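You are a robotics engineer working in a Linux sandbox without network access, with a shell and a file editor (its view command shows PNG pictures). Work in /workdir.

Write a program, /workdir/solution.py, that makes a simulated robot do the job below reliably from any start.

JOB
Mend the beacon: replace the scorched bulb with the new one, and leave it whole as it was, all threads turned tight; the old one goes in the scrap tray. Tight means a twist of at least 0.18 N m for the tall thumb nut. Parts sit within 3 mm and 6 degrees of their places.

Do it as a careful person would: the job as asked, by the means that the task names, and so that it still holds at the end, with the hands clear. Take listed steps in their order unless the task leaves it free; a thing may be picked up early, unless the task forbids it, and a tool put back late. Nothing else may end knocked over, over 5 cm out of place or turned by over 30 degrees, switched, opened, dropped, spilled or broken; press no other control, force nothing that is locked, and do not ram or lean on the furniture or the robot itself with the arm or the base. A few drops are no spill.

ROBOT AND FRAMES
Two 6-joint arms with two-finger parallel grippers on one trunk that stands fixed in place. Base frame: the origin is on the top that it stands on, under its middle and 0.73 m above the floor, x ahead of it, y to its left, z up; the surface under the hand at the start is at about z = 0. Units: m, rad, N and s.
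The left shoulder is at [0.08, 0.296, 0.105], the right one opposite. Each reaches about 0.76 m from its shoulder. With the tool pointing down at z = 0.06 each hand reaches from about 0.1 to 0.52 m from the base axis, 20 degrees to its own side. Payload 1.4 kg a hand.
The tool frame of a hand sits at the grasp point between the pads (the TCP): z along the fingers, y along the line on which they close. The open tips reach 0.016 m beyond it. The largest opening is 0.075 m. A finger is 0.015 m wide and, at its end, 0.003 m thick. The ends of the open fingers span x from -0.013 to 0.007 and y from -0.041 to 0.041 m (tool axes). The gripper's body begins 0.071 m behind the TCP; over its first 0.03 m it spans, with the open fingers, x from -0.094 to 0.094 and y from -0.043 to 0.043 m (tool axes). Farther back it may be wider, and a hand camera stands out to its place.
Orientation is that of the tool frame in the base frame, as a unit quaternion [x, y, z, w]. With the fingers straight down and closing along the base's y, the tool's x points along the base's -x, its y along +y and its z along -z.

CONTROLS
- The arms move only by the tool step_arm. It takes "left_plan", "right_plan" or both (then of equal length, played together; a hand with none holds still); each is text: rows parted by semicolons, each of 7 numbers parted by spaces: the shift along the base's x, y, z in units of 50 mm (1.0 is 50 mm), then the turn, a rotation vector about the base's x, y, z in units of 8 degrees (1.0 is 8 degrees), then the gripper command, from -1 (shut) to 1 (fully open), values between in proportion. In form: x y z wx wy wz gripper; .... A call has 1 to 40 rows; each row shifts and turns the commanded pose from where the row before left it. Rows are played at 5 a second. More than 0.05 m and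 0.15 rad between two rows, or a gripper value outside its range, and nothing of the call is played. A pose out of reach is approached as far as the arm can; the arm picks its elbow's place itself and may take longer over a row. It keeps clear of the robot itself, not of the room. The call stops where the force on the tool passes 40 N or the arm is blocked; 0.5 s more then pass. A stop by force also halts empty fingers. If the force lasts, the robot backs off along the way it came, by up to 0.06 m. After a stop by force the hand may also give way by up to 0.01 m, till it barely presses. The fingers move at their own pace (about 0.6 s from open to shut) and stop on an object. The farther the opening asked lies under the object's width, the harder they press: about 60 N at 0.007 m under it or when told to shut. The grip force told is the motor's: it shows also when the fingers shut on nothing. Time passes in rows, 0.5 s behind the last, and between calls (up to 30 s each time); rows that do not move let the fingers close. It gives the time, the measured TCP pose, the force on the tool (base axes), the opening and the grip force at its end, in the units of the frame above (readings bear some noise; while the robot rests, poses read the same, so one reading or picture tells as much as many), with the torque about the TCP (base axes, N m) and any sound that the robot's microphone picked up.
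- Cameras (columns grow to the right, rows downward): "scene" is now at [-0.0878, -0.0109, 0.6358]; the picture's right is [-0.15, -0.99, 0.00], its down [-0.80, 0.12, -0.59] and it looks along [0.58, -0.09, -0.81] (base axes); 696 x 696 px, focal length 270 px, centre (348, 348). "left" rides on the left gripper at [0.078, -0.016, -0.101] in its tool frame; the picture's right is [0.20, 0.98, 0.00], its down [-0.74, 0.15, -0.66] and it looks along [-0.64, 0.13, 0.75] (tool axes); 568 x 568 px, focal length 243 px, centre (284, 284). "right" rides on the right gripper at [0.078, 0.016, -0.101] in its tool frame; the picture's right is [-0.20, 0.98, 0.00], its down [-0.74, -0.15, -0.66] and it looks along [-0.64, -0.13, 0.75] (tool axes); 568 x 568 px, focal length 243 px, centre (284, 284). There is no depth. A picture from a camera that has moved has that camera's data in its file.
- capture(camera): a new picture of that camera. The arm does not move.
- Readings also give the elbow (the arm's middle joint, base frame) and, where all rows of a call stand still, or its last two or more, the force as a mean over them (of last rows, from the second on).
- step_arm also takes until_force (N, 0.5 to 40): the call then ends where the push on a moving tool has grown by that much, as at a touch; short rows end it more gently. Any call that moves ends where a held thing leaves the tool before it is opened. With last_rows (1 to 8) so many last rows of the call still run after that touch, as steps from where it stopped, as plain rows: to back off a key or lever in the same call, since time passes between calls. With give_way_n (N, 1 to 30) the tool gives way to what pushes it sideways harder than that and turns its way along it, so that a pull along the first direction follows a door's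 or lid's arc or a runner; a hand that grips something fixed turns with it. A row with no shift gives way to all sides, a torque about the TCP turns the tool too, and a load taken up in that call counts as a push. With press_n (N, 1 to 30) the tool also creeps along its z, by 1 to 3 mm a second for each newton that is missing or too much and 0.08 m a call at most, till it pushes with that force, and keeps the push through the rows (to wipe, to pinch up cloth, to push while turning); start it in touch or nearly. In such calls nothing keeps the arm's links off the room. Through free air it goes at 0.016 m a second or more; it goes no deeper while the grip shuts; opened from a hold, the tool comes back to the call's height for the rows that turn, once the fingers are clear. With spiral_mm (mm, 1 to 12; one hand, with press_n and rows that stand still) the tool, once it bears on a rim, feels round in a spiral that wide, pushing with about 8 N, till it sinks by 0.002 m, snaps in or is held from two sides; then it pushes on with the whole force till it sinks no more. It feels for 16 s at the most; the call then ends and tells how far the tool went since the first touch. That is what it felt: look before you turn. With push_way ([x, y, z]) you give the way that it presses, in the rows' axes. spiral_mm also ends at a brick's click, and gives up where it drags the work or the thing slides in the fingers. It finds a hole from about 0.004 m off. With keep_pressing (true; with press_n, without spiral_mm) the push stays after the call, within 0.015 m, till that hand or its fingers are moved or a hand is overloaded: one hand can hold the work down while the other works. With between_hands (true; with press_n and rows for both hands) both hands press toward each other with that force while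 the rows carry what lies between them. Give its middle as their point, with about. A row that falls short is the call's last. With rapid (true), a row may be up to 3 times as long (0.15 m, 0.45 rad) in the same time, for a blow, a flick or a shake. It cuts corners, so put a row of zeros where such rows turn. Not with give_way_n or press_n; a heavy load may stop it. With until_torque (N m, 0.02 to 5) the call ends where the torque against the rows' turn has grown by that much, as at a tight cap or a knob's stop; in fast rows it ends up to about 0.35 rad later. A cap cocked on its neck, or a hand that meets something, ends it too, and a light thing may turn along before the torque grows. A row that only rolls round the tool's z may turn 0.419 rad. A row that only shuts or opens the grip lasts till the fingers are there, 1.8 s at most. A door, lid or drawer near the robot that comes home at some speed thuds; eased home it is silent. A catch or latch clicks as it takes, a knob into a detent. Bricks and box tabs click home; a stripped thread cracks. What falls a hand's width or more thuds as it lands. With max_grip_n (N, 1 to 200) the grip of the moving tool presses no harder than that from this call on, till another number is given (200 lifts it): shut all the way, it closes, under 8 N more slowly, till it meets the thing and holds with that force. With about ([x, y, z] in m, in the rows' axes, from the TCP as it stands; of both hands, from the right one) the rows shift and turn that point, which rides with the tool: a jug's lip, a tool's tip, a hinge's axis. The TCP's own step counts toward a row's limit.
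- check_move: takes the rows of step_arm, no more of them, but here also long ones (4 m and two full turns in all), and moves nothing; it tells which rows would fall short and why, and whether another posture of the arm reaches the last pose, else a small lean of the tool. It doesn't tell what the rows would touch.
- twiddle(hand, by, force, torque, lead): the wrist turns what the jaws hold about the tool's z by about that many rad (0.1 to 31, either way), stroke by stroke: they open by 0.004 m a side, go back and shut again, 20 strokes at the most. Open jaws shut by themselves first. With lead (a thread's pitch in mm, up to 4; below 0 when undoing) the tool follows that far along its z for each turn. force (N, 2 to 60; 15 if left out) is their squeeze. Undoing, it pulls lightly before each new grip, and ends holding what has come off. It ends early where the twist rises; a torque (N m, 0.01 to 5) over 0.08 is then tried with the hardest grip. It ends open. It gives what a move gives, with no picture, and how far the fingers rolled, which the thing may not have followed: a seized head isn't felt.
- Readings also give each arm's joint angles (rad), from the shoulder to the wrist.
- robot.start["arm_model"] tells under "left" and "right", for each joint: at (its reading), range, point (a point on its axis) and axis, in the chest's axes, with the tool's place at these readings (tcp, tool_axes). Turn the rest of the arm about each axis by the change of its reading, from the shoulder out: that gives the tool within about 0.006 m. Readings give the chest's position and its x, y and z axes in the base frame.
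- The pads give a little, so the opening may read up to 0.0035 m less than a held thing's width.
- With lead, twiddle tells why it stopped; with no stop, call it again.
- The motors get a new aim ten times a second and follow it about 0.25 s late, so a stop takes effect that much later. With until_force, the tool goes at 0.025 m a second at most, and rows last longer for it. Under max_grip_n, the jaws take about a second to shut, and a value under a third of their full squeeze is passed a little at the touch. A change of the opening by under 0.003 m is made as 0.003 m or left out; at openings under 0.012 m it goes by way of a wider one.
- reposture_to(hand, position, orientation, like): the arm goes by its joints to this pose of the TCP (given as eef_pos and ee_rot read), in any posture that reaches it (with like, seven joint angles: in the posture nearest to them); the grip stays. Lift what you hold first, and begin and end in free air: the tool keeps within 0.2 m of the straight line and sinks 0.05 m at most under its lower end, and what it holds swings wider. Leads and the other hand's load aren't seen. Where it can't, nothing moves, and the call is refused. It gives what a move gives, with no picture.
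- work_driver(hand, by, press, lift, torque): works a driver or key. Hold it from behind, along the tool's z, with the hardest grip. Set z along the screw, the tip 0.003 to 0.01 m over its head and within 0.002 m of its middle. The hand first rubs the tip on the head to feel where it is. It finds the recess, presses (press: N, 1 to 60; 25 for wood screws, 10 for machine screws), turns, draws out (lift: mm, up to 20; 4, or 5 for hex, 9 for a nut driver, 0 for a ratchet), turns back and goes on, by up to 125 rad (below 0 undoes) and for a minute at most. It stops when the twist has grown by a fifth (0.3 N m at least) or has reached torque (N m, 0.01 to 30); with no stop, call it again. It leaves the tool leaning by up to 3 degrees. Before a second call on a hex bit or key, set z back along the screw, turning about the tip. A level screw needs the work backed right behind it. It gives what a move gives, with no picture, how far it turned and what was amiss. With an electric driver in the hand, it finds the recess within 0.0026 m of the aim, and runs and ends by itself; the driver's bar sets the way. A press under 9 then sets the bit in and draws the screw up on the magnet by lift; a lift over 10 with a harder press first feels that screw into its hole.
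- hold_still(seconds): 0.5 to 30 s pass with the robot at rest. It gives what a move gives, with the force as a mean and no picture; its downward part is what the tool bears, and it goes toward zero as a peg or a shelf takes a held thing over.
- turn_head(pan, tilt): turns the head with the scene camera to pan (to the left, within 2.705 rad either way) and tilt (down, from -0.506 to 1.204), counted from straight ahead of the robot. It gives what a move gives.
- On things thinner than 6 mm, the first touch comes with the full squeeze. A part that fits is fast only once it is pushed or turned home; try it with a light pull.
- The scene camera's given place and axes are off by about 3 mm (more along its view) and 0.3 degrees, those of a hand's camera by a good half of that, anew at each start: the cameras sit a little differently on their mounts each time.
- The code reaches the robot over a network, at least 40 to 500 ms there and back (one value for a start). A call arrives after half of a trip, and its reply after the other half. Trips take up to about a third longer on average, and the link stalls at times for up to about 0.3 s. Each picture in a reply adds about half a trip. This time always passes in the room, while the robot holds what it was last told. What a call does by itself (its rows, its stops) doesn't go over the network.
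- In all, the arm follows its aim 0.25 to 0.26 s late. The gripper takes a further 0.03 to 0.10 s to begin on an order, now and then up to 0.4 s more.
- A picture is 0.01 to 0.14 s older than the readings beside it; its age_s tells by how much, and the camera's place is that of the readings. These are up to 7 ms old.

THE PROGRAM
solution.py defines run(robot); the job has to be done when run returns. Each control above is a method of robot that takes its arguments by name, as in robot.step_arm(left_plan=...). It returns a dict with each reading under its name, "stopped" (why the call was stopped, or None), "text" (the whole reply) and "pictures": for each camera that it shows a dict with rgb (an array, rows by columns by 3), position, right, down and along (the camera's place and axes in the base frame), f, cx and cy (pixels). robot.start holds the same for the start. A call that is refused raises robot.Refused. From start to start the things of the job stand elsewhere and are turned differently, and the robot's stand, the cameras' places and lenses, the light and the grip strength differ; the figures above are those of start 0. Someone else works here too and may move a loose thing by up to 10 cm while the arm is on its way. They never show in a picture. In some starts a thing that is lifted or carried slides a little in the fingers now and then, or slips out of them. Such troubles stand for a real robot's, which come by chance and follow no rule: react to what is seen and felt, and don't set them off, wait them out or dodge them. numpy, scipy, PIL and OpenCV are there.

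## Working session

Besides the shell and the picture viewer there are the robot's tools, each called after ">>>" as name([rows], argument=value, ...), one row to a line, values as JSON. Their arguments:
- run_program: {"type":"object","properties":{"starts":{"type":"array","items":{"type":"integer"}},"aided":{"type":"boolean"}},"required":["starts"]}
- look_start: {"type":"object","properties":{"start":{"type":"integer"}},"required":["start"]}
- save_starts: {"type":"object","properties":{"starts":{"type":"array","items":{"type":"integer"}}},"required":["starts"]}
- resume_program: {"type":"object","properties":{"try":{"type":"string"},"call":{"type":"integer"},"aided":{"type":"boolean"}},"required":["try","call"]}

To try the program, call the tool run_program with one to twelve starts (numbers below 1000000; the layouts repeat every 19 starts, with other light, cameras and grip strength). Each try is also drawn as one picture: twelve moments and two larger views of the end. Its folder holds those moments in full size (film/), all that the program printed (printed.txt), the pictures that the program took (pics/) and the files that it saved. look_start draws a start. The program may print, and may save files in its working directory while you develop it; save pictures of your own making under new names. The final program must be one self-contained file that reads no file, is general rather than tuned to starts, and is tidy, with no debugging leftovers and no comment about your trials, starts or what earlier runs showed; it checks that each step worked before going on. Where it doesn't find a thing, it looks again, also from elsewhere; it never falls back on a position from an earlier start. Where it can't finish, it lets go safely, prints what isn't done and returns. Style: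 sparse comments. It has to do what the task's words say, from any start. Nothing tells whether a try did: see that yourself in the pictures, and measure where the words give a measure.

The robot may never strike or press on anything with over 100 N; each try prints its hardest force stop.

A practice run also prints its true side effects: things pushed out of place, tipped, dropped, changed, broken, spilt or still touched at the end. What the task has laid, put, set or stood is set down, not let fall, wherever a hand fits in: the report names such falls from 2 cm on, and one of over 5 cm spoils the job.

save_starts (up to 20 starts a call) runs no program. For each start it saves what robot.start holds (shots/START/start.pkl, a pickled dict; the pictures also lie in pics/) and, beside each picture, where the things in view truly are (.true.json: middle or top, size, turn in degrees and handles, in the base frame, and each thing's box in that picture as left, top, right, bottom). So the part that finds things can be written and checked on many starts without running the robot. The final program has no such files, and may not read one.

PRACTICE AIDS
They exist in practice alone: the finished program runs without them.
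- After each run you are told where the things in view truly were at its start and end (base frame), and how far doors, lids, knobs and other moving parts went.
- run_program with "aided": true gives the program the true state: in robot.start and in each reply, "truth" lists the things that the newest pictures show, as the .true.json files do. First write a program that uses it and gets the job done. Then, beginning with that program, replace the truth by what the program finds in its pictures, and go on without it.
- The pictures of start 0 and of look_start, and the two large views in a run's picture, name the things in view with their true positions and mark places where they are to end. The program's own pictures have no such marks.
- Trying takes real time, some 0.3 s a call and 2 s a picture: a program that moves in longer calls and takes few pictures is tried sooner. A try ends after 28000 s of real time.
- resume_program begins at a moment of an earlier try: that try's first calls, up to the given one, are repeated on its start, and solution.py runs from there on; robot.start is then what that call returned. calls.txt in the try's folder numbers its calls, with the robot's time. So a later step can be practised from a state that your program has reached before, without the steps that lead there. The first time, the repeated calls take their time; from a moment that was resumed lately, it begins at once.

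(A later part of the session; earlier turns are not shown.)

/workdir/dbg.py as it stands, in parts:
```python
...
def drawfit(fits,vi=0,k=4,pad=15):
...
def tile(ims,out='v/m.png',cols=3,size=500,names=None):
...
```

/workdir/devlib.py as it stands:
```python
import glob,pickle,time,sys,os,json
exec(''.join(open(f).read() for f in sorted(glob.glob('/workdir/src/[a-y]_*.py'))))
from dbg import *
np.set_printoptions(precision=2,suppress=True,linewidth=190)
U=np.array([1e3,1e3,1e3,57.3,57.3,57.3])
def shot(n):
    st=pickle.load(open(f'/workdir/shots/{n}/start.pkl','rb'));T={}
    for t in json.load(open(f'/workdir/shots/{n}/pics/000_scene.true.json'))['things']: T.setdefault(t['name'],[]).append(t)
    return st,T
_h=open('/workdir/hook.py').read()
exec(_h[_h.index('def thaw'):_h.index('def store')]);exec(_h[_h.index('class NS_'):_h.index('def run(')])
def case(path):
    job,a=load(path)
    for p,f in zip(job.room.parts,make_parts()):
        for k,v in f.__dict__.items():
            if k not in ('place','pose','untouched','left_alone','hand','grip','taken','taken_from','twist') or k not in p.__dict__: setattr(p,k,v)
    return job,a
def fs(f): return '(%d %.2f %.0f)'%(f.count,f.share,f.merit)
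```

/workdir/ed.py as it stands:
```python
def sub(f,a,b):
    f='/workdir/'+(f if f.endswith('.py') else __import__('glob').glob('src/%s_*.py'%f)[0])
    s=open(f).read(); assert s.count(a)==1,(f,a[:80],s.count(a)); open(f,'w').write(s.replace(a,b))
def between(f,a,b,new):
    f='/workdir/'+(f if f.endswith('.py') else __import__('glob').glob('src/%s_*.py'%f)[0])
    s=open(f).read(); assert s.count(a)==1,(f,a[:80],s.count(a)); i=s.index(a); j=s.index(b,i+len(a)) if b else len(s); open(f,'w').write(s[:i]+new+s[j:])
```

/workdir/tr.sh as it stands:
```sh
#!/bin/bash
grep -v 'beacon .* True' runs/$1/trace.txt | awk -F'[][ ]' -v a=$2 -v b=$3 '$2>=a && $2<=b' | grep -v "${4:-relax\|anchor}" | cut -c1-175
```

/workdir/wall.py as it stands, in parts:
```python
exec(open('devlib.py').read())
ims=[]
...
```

```bash
cd /workdir; cat t_seat.py; ./tr.sh 026_start79 221 319 'relax\|anchor\|jaws' | cut -c1-150 | head -64
```

```text
from devlib import *
for f in sorted(sum((glob.glob(a) for a in sys.argv[1:]),[])):
    job,a=case(f);e=job.eyes;p=a[0]
    if 'in_hand' in f:
        if p.taken is None:p.taken=p.grip
        g=p.grip;r=e.in_hand(*a);r=(r,log6(g@inv(p.grip))*U)
    elif 'seated' in f:
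        r=e.seated(*a);r=r if r is None else log6(r)*U
    else: r=e.refind(*a)
    print(f[5:].replace('cases/',''),p.name,*[fs(x) for x in e.last[:2]],'WIDE' if e.last[2] is not e.last[0] else '',r)
[221 664]    seated new bulb (63 0.55 30) (38 0.26 5)  off [-0.2 -0.3 -0.2  0.1 -0.1 -3.2] [ 0.  -0.3 -0.2  0.1 -0.  -0. ] err [0.5 1.3 0.3] tilt 0/0
[221 664] == 9 fit the diffuser
[221 664] travel right (0.255,-0.180,0.081 h31 t14)
[221 664] travel left home
[225 672]    beacon right False (36 0.67 23) [-1.2 -2.1 -0.7 -0.2  0.   0.3]
[225 672]    refind diffuser (72 0.48 14) (76 0.50 16)  off [-0.1 -0.3  0.  -0.2 -0.1 -0. ] True err [-0.5  0.3 -0.4] tilt 0/0
[227 678]    creep () [-0.8 -0.1 -0.7  0.1  0.2  0.1] [-1.5, -0.4, -0.8]
[228 682]    creep () [-0.9  0.8 -0.4 -0.1  0.1  0.1] [-1.0, -0.8, -0.8]
[230 686] travel right (0.162,0.107,0.116 h5 t14)
[232 690]    in_hand diffuser (43 0.30 -0) (31 0.36 10)  off [0.1 0.3 0.1 0.2 0.1 0. ] False err [1.2 1.4 4.2] tilt 0/1
[235 699]    settle [ 0.4 -1.4 -1.  -0.1  0.1 -0.1]
[236 702]    creep () [-0.9  0.  -0.5  0.1 -0.1  0.2] [-1.3, -6.8, -3.6]
[238 709]    settle [ 0.9 -0.1 -1.2 -0.1  0.  -0.3]
[239 709]    in_hand diffuser (51 0.35 8) (85 0.51 37) WIDE off [-0.1 -0.5  1.   0.  -0.6 -0. ] True err [ 2.5  1.6 -0.2] tilt 8/1
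[241 718]    settle [-0.3 -0.2  1.7  0.2 -0.  -0.1]
[242 718]    in_hand diffuser (98 0.59 44) (92 0.50 44)  off [-0.4 -0.2  0.3 -0.1 -0.  -0. ] False err [ 1.9  1.1 -0.5] tilt 0/9
[243 723]    creep (2.5, 0.002) [-0.6 -0.6 10.6  0.6 -0.1  0.2] [0.2, -0.5, 6.5]
[244 726]    creep () [-0.1  0.8  2.1  0.2  0.   0.2] [2.1, 8.2, 3.4]
[245 729]    creep (2.5, 0.002) [ 0.6 -0.3 10.   0.6 -0.3  0.3] [1.6, 2.9, 8.7]
[246 732]    creep () [-0.2 -0.5  2.3  0.  -0.1  0.3] [3.0, 6.3, 3.1]
[247 735]    creep (2.5, 0.002) [-0.2 -1.  10.3  0.7 -0.2  0.2] [0.8, 2.3, 9.8]
[248 738]    creep () [-0.3  0.1  2.1  0.1  0.2  0.3] [2.0, 4.9, 4.2]
[250 745]    settle [-0.1 -0.5  1.6  0.   0.1  0.1]
[251 745]    in_hand diffuser (98 0.59 47) (100 0.53 49)  off [-0.3 -0.   0.2  0.   0.   0. ] False err [ 1.8  1.8 -0.8] tilt 0/8
[252 750]    creep (2.5, 0.002) [-0.3  0.2 10.3  1.  -0.4  0.2] [0.0, -2.0, 6.3]
[253 753]    creep () [ 0.5  0.6  1.4  0.2 -0.2  0.1] [1.8, 3.5, 4.2]
[254 756]    creep (2.5, 0.002) [-0.4  0.4  9.8  0.9 -0.5  0.1] [0.5, 1.9, 10.2]
[255 759]    creep () [-0.5  1.7  1.6  0.3 -0.   0.2] [-1.1, -3.4, 0.7]
[256 762]    creep (2.5, 0.002) [-0.1  1.2 10.2  0.9 -0.3  0.1] [-0.9, -4.8, 6.6]
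[257 765]    creep () [-0.8  1.1  1.3  0.4 -0.   0.2] [1.4, 0.8, 2.0]
[259 772]    settle [-0.6  0.7  1.5  0.2  0.1 -0.1]
[260 772]    in_hand diffuser (89 0.54 39) (97 0.52 42)  off [0.1 0.4 0.1 0.1 0.  0. ] False err [ 1.7  1.1 -0.4] tilt 0/7
[262 781]    settle [-0.1 -0.1  1.2  0.2 -0.1  0. ]
[263 781]    in_hand diffuser (84 0.50 37) (93 0.56 43)  off [ 0.   0.4  0.1  0.3  0.  -0. ] False err [ 2.4  1.4 -0.4] tilt 0/7
[264 786]    creep (2.5, 0.002) [-1.9 -1.2  9.6  0.4  0.   0. ] [-1.2, -3.0, 7.9]
[265 788]    creep () [ 1.4  1.4  1.2  0.1 -0.4 -0.1] [-2.5, -10.8, -0.8]
[266 792]    creep (2.5, 0.002) [ 1.8  0.7  9.5  0.9 -0.6 -0.2] [1.6, 2.2, 10.0]
[267 794]    creep () [-0.5  0.5  1.1  0.5 -0.2  0. ] [0.7, 2.4, 4.2]
[268 798]    creep (2.5, 0.002) [-0.4  0.4  9.4  0.9 -0.4 -0.2] [3.0, 6.0, 9.8]
[269 800]    creep () [ 1.2 -1.   1.3 -0.1 -0.2 -0.3] [2.2, 3.5, 4.2]
[271 808]    settle [ 1.2  0.6  1.   0.3 -0.1  0.1]
[272 808]    in_hand diffuser (85 0.51 37) (95 0.52 45)  off [ 0.2  0.5  0.   0.2 -0.  -0. ] False err [ 1.8  0.9 -0.7] tilt 0/7
[274 817]    settle [-0.5 -0.1  1.2  0.1  0.  -0.2]
[275 817]    in_hand diffuser (82 0.49 36) (89 0.48 43)  off [0.1 0.5 0.1 0.2 0.1 0. ] False err [ 2.1  1.1 -0.6] tilt 0/7
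[276 822]    creep (2.5, 0.002) [ 1.1 -2.9  9.2  0.3 -0.3 -0.1] [-1.3, -6.1, 7.1]
[277 824]    creep () [ 1.1  1.3  0.8  0.6 -0.3 -0.1] [-0.6, -2.0, 2.7]
[278 828]    creep (2.5, 0.002) [ 0.2  1.   9.   1.1 -0.8 -0.1] [-2.8, -7.7, 6.4]
[279 830]    creep () [-1.5 -0.8  0.8 -0.2 -0.2  0.1] [-2.3, -7.4, 0.3]
[279 830] PRINT bring the diffuser to the seat: the right hand cannot reach that far
[281 833] travel right (0.120,0.000,0.085 h79 t4)
[283 837]    in_hand diffuser (50 0.30 10) (89 0.51 34) WIDE off [ 0.1  0.7 -1.6 -1.   0.9 -0. ] True err [-0.7 -0.4  3.3] tilt 7/8
[283 837] travel right (0.121,0.001,0.082 h79 t12)
[285 840]    in_hand diffuser (90 0.55 42) (89 0.55 42)  off [ 0.2  0.2 -0.3  0.   0.1  0. ] False err [-0.9 -0.6  2. ] tilt 1/0
[288 846]    creep (2.5,) [ 0.  -1.2  1.7 -0.2  0.2  0.2] [0.3, 0.7, 4.0]
[292 850]    refind diffuser (93 0.59 42) (89 0.57 41)  off [ 1.1  0.6  0.5 -0.  -0.1  0. ] True err [ 0.6  0.8 -0.2] tilt 0/0
[292 850] travel right (0.120,-0.001,0.081 h79 t14)
[295 856]    refind diffuser (92 0.59 40) (95 0.61 40)  off [-0.2  0.3  0.2 -0.1 -0.2  0. ] True err [0.2 0.9 0. ] tilt 0/0
[297 862]    creep () [-0.1 -0.4  0.1 -0.   0.2 -0.1] [-1.3, -0.5, -1.8]
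[298 866]    creep () [-0.  -0.4  0.6 -0.   0.2  0. ] [0.0, -1.2, -0.5]
[300 870] travel right (0.162,0.107,0.117 h5 t14)
[302 873]    in_hand diffuser (84 0.58 47) (86 0.58 49)  off [-0.1  0.   0.7  0.2 -0.1  0. ] False err [0.2 1.  1.3] tilt 0/0
[304 878]    settle [-0.5 -0.7  0.1 -0.2 -0.  -0. ]
[305 881]    creep () [-0.3 -0.1 -1.6 -0.2  0.2  0.1] [0.5, 2.9, 0.7]
[307 888]    settle [-0.6 -1.5  0.5 -0.1  0.1 -0.1]
```

```bash
cd /workdir; export OMP_NUM_THREADS=1; sleep 100; cat rec.txt | tail -12; pgrep -f t_c[12] | wc -l;  time python t_reg.py diffuser seated,in_hand '02[46]_*'
```

```text
    return self._map_async(func, iterable, mapstar, chunksize).get()
           ~~~~~~~~~~~~~~~~~~~~~~~~~~~~~~~~~~~~~~~~~~~~~~~~~~~~~~~^^
    raise self._value
ValueError: tuple.index(x): x not in tuple
part 6
Traceback (most recent call last):
  File "/workdir/t_c2.py", line 17, in <module>
    with mp.Pool(2) as P: r=sum(P.map(one,pickle.load(open('c1_%d.pkl'%I,'rb')),4),[])
                                                      ~~~~^^^^^^^^^^^^^^^^^^^^
FileNotFoundError: [Errno 2] No such file or directory: 'c1_6.pkl'
0
seated 24 share [0.36 0.46 0.54 0.6 ] tilt err [0.4  0.52 8.22 9.58]
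   026_start76/0224_seated None 0.36 30 36 dtilt 1 [ 1.5  3.5 -0.9] 0
   026_start83/0264_seated True 0.50 32 41 dtilt 10 [-1.3  2.5  2.3] 0
   026_start83/0295_seated True 0.45 16 28 dtilt 10 [-0.7  0.6  1.2] 0
in_hand 104 share [0.42 0.52 0.57 0.65] tilt err [ 0.35  0.68  6.7  16.11]
   024_start42/0267_in_hand True 0.62 26 40 dtilt 16 [  2.9  -2.9 -11. ] 0
   026_start79/0232_in_hand True 0.56 18 44 dtilt -0 [0.3 1.4 0.2] 1
   026_start79/0239_in_hand True 0.57 26 53 dtilt 7 [ 2.7  1.6 -0.4] 1
   026_start79/0242_in_hand False 0.60 62 64 dtilt -9 [ 1.8  1.1 -0.4] 9
   026_start79/0251_in_hand False 0.61 65 66 dtilt -8 [ 1.8  1.8 -0.8] 8
   026_start79/0260_in_hand False 0.57 54 58 dtilt -7 [ 1.6  1.1 -0.4] 7
   026_start79/0263_in_hand False 0.57 52 61 dtilt -7 [ 2.5  1.4 -0.5] 7
   026_start79/0272_in_hand False 0.54 51 60 dtilt -7 [ 1.9  0.9 -0.8] 7
   026_start79/0275_in_hand False 0.53 50 60 dtilt -7 [ 2.   1.2 -0.5] 7
   026_start79/0283_in_hand True 0.49 18 44 dtilt -5 [-0.4  0.5  5.3] 8
   026_start83/0247_in_hand True 0.62 39 53 dtilt 2 [ 3.2 -2.  -1.9] 1
real	1m11.979s
user	2m16.500s
sys	0m2.334s
```

```bash
cd /workdir; export OMP_NUM_THREADS=1; python - <<'E'
from ed import *
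sub('devlib.py',"    return job,a\n","""    for x in a:
        for s in x if isinstance(x,list) else ():
            if getattr(s,'kind',None)=='light': s.kind='pale'
    return job,a
""")
E
cat > t_v.py <<'E'
from devlib import *
ims=[];names=[]
for x in sys.argv[1:]:
    d,n=x.split('/'); job,a=case('runs/%s/cases/%s.pkl'%(d,n)); e=job.eyes
    getattr(e,n[5:])(*a)
    for f in e.last[:2]: ims.append(drawfit(f,k=4,pad=25)); names.append(x[9:]+fs(f))
tile(ims,cols=4,size=440,names=names)
E
python t_v.py 026_start76/0224_seated 026_start83/0264_seated 024_start42/0267_in_hand 026_start79/0239_in_hand 026_start83/0247_in_hand 026_start83/0295_seated;  (for i in 0 2 3 6; do python t_c1.py $i 40; echo part $i; python t_c2.py $i; done > rec.txt 2>&1 &)
```

```text
(no output)
```

View /workdir/v/m.png

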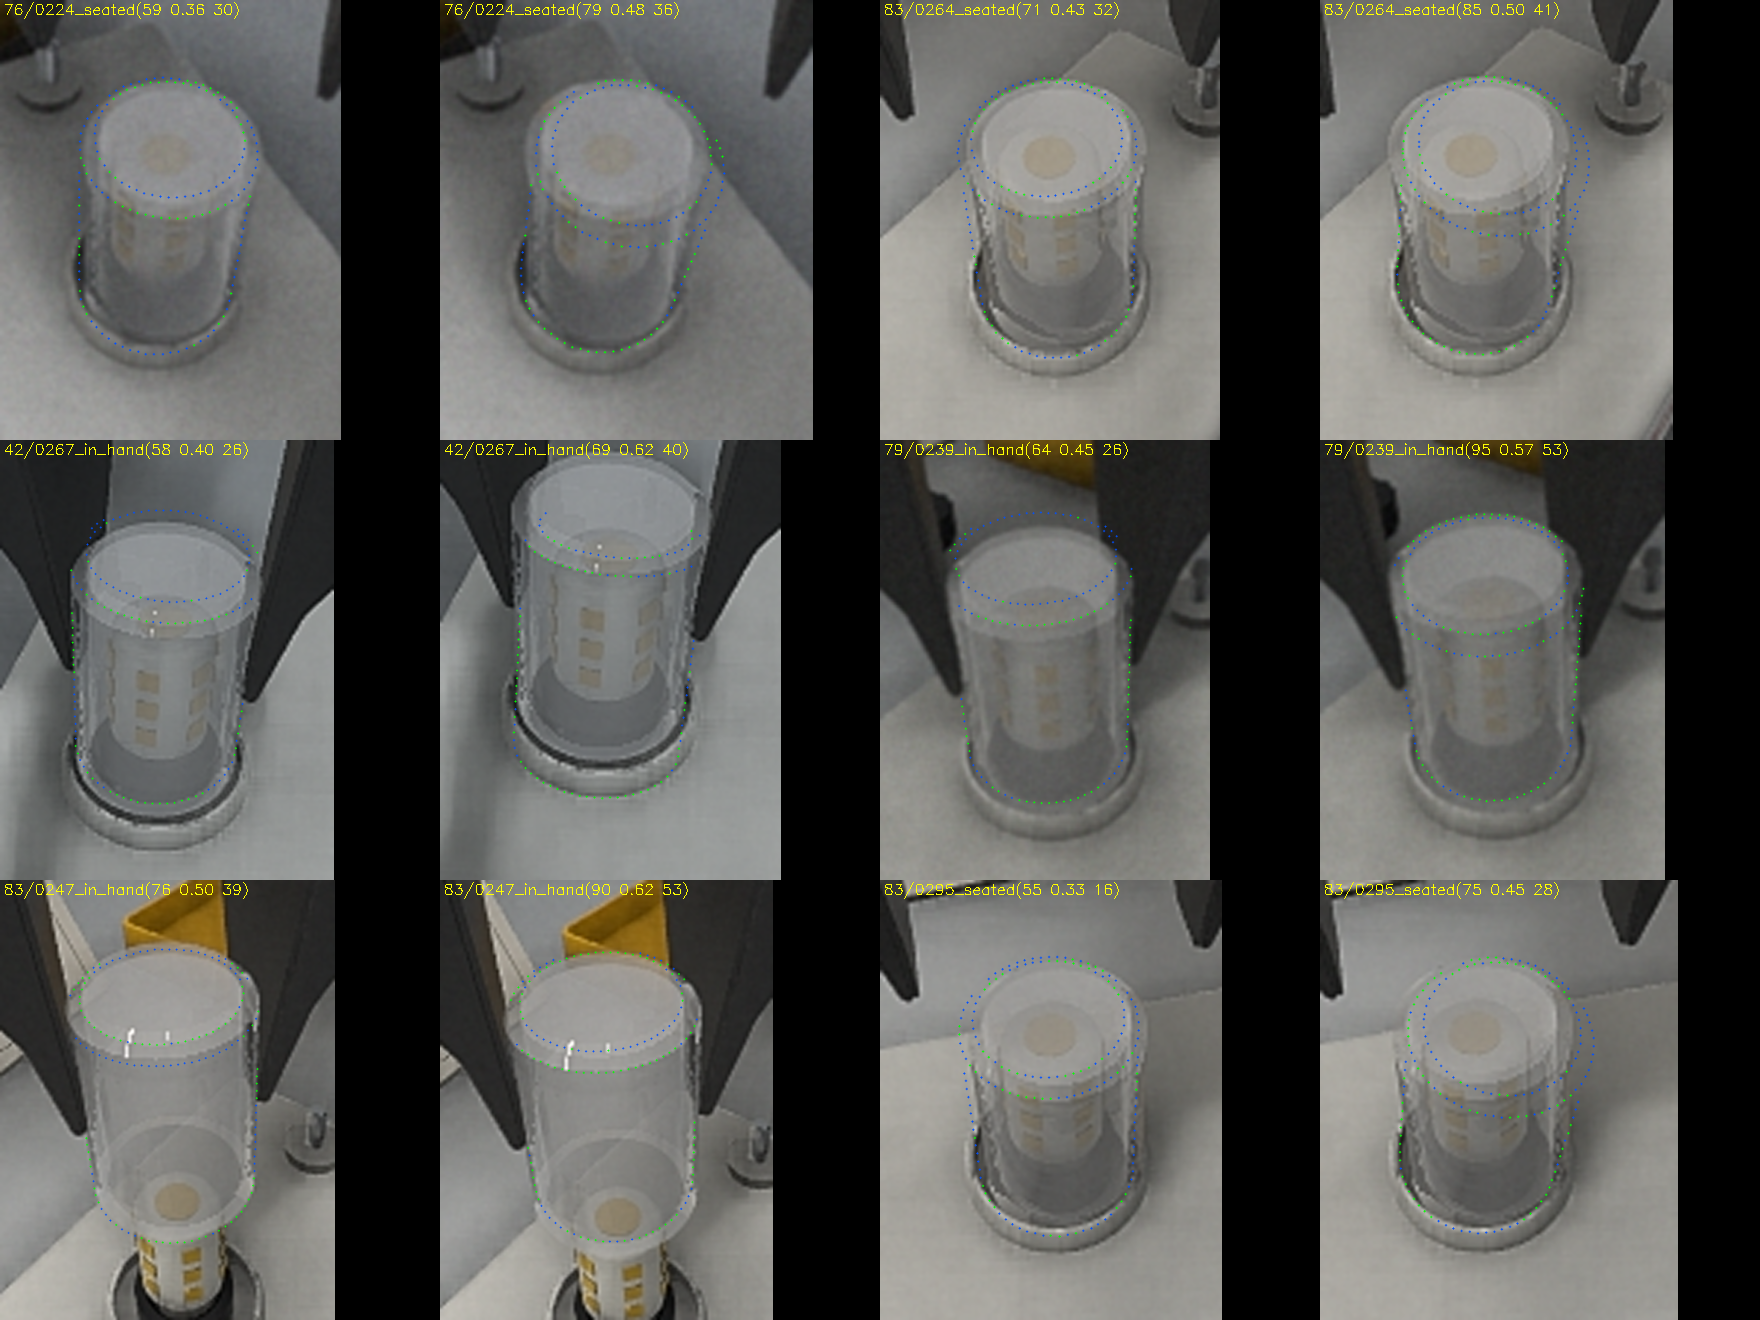

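```bash
cd /workdir && tail -30 rec.txt; ls; wc -l src/*.py; ps aux | grep python | head
```

```text
part 0
P 0 40 right 40 best 40  | share [0.72 0.83 0.95 1.  ]  | merit [15.17 30.76 38.94 43.28]  | round [0.61 0.76 0.9  1.  ]
N 0 43  | share [0.09 0.19 0.36 0.75]  | merit [-5.06  0.    3.15  6.52]  | round [0.01 0.13 0.32 0.68]
P 1 3 right 3 best 3  | share [0.54 0.56 0.62 0.74]  | merit [18.98 20.32 24.33 32.36]  | round [0.4  0.42 0.46 0.56]
N 1 43  | share [0.18 0.34 0.43 0.67]  | merit [ 0.    3.67  9.5  24.26]  | round [0.11 0.19 0.31 0.59]
N 2 43  | share [0.09 0.2  0.37 0.48]  | merit [-4.38 -0.04  1.32  6.86]  | round [0.03 0.16 0.27 0.41]
part 2
P 0 40 right 39 best 40  | share [0.44 0.49 0.62 0.71]  | merit [ 47.59  65.99  87.63 112.34]  | round [0.42 0.47 0.53 0.63]
N 0 60  | share [0.17 0.25 0.52 0.93]  | merit [-10.95   1.4   10.98  14.07]  | round [0.11 0.21 0.48 0.88]
P 1 20 right 16 best 18  | share [0.12 0.21 0.26 0.33]  | merit [-41.79 -10.75   2.93  11.15]  | round [0.06 0.09 0.17 0.23]
N 1 60  | share [0.23 0.31 0.45 0.69]  | merit [-1.19  9.84 49.32 56.73]  | round [0.15 0.22 0.32 0.64]
part 3
P 0 40 right 40 best 40  | share [0.72 0.77 0.83 0.89]  | merit [38.03 44.77 63.57 91.61]  | round [0.61 0.63 0.74 0.85]
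N 0 52  | share [0.09 0.21 0.26 0.47]  | merit [-18.95  -5.01   3.68  19.45]  | round [0.03 0.16 0.21 0.41]
P 1 2 right 2 best 2  | share [0.5  0.52 0.59 0.72]  | merit [15.03 20.67 37.59 71.43]  | round [0.23 0.26 0.36 0.56]
N 1 52  | share [0.19 0.33 0.47 0.54]  | merit [-4.77  6.74 14.45 26.36]  | round [0.1  0.17 0.3  0.44]
P 2 10 right 10 best 10  | share [0.76 0.79 0.85 0.89]  | merit [62.89 62.96 63.73 68.18]  | round [0.55 0.61 0.75 0.81]
N 2 52  | share [0.1  0.18 0.29 0.56]  | merit [-16.97  -2.06   4.72  16.08]  | round [0.03 0.13 0.26 0.41]
part 6
P 0 40 right 40 best 40  | share [0.6  0.61 0.67 0.77]  | merit [18.42 27.9  35.46 45.91]  | round [0.34 0.42 0.54 0.7 ]
N 0 70  | share [0.16 0.27 0.37 0.47]  | merit [-7.25  0.    3.82  7.32]  | round [0.06 0.12 0.25 0.3 ]
P 1 20 right 20 best 20  | share [0.44 0.58 0.64 0.69]  | merit [17.78 24.28 29.94 39.66]  | round [0.32 0.38 0.49 0.58]
N 1 70  | share [0.22 0.36 0.49 0.69]  | merit [-3.93  1.89  7.08 11.88]  | round [0.09 0.24 0.38 0.61]
P 2 10 right 10 best 10  | share [0.59 0.6  0.6  0.65]  | merit [18.54 19.98 22.56 25.12]  | round [0.49 0.5  0.54 0.59]
N 2 70  | share [0.16 0.29 0.36 0.53]  | merit [-3.5   0.19  4.64  6.74]  | round [0.06 0.13 0.26 0.5 ]
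Ms.pkl
__pycache__
ba0.py
ba1.json
ba1.py
ba1_old.json
build.py
c1_0.pkl
c1_2.pkl
c1_3.pkl
c1_4.pkl
c1_6.pkl
cal0.py
cal2.pkl
dbg.py
dev.py
devlib.py
e1.py
e2.py
e3.py
ed.py
exp.py
fing.py
fit0.py
fr.py
hook.py
idx.pkl
k0.py
k1.py
k2.py
k3.py
kin.py
meas.py
mont.py
pics
rec.pkl
rec.txt
rect.py
runs
shots
show.py
solution.py
src
src_026
src_old
start0
state
t0.py
t1.py
t_63.py
t_75.py
t_77.py
t_acc.py
t_bulb.py
t_c1.py
t_c2.py
t_cal.py
t_gd.py
t_grip.py
t_mk.py
t_null.py
t_plan.py
t_plan2.py
t_rec.py
t_reg.py
t_scene.py
t_seat.py
t_sight.py
t_tour.py
t_tumble.py
t_v.py
t_x.py
tips.py
tr.sh
v
v1.py
wall.py
x_drop.py
x_grip.py
x_views.py
  193 src/a_geom.py
  148 src/b_parts.py
  229 src/c_vision.py
  163 src/d_arm.py
  142 src/e_rig.py
  141 src/f_room.py
  254 src/g_eyes.py
  167 src/h_plan.py
  562 src/i_job.py
   11 src/z_run.py
 2010 total
agent     7887  0.0  0.0   4320  2656 ?        S    22:56   0:00 grep python
```

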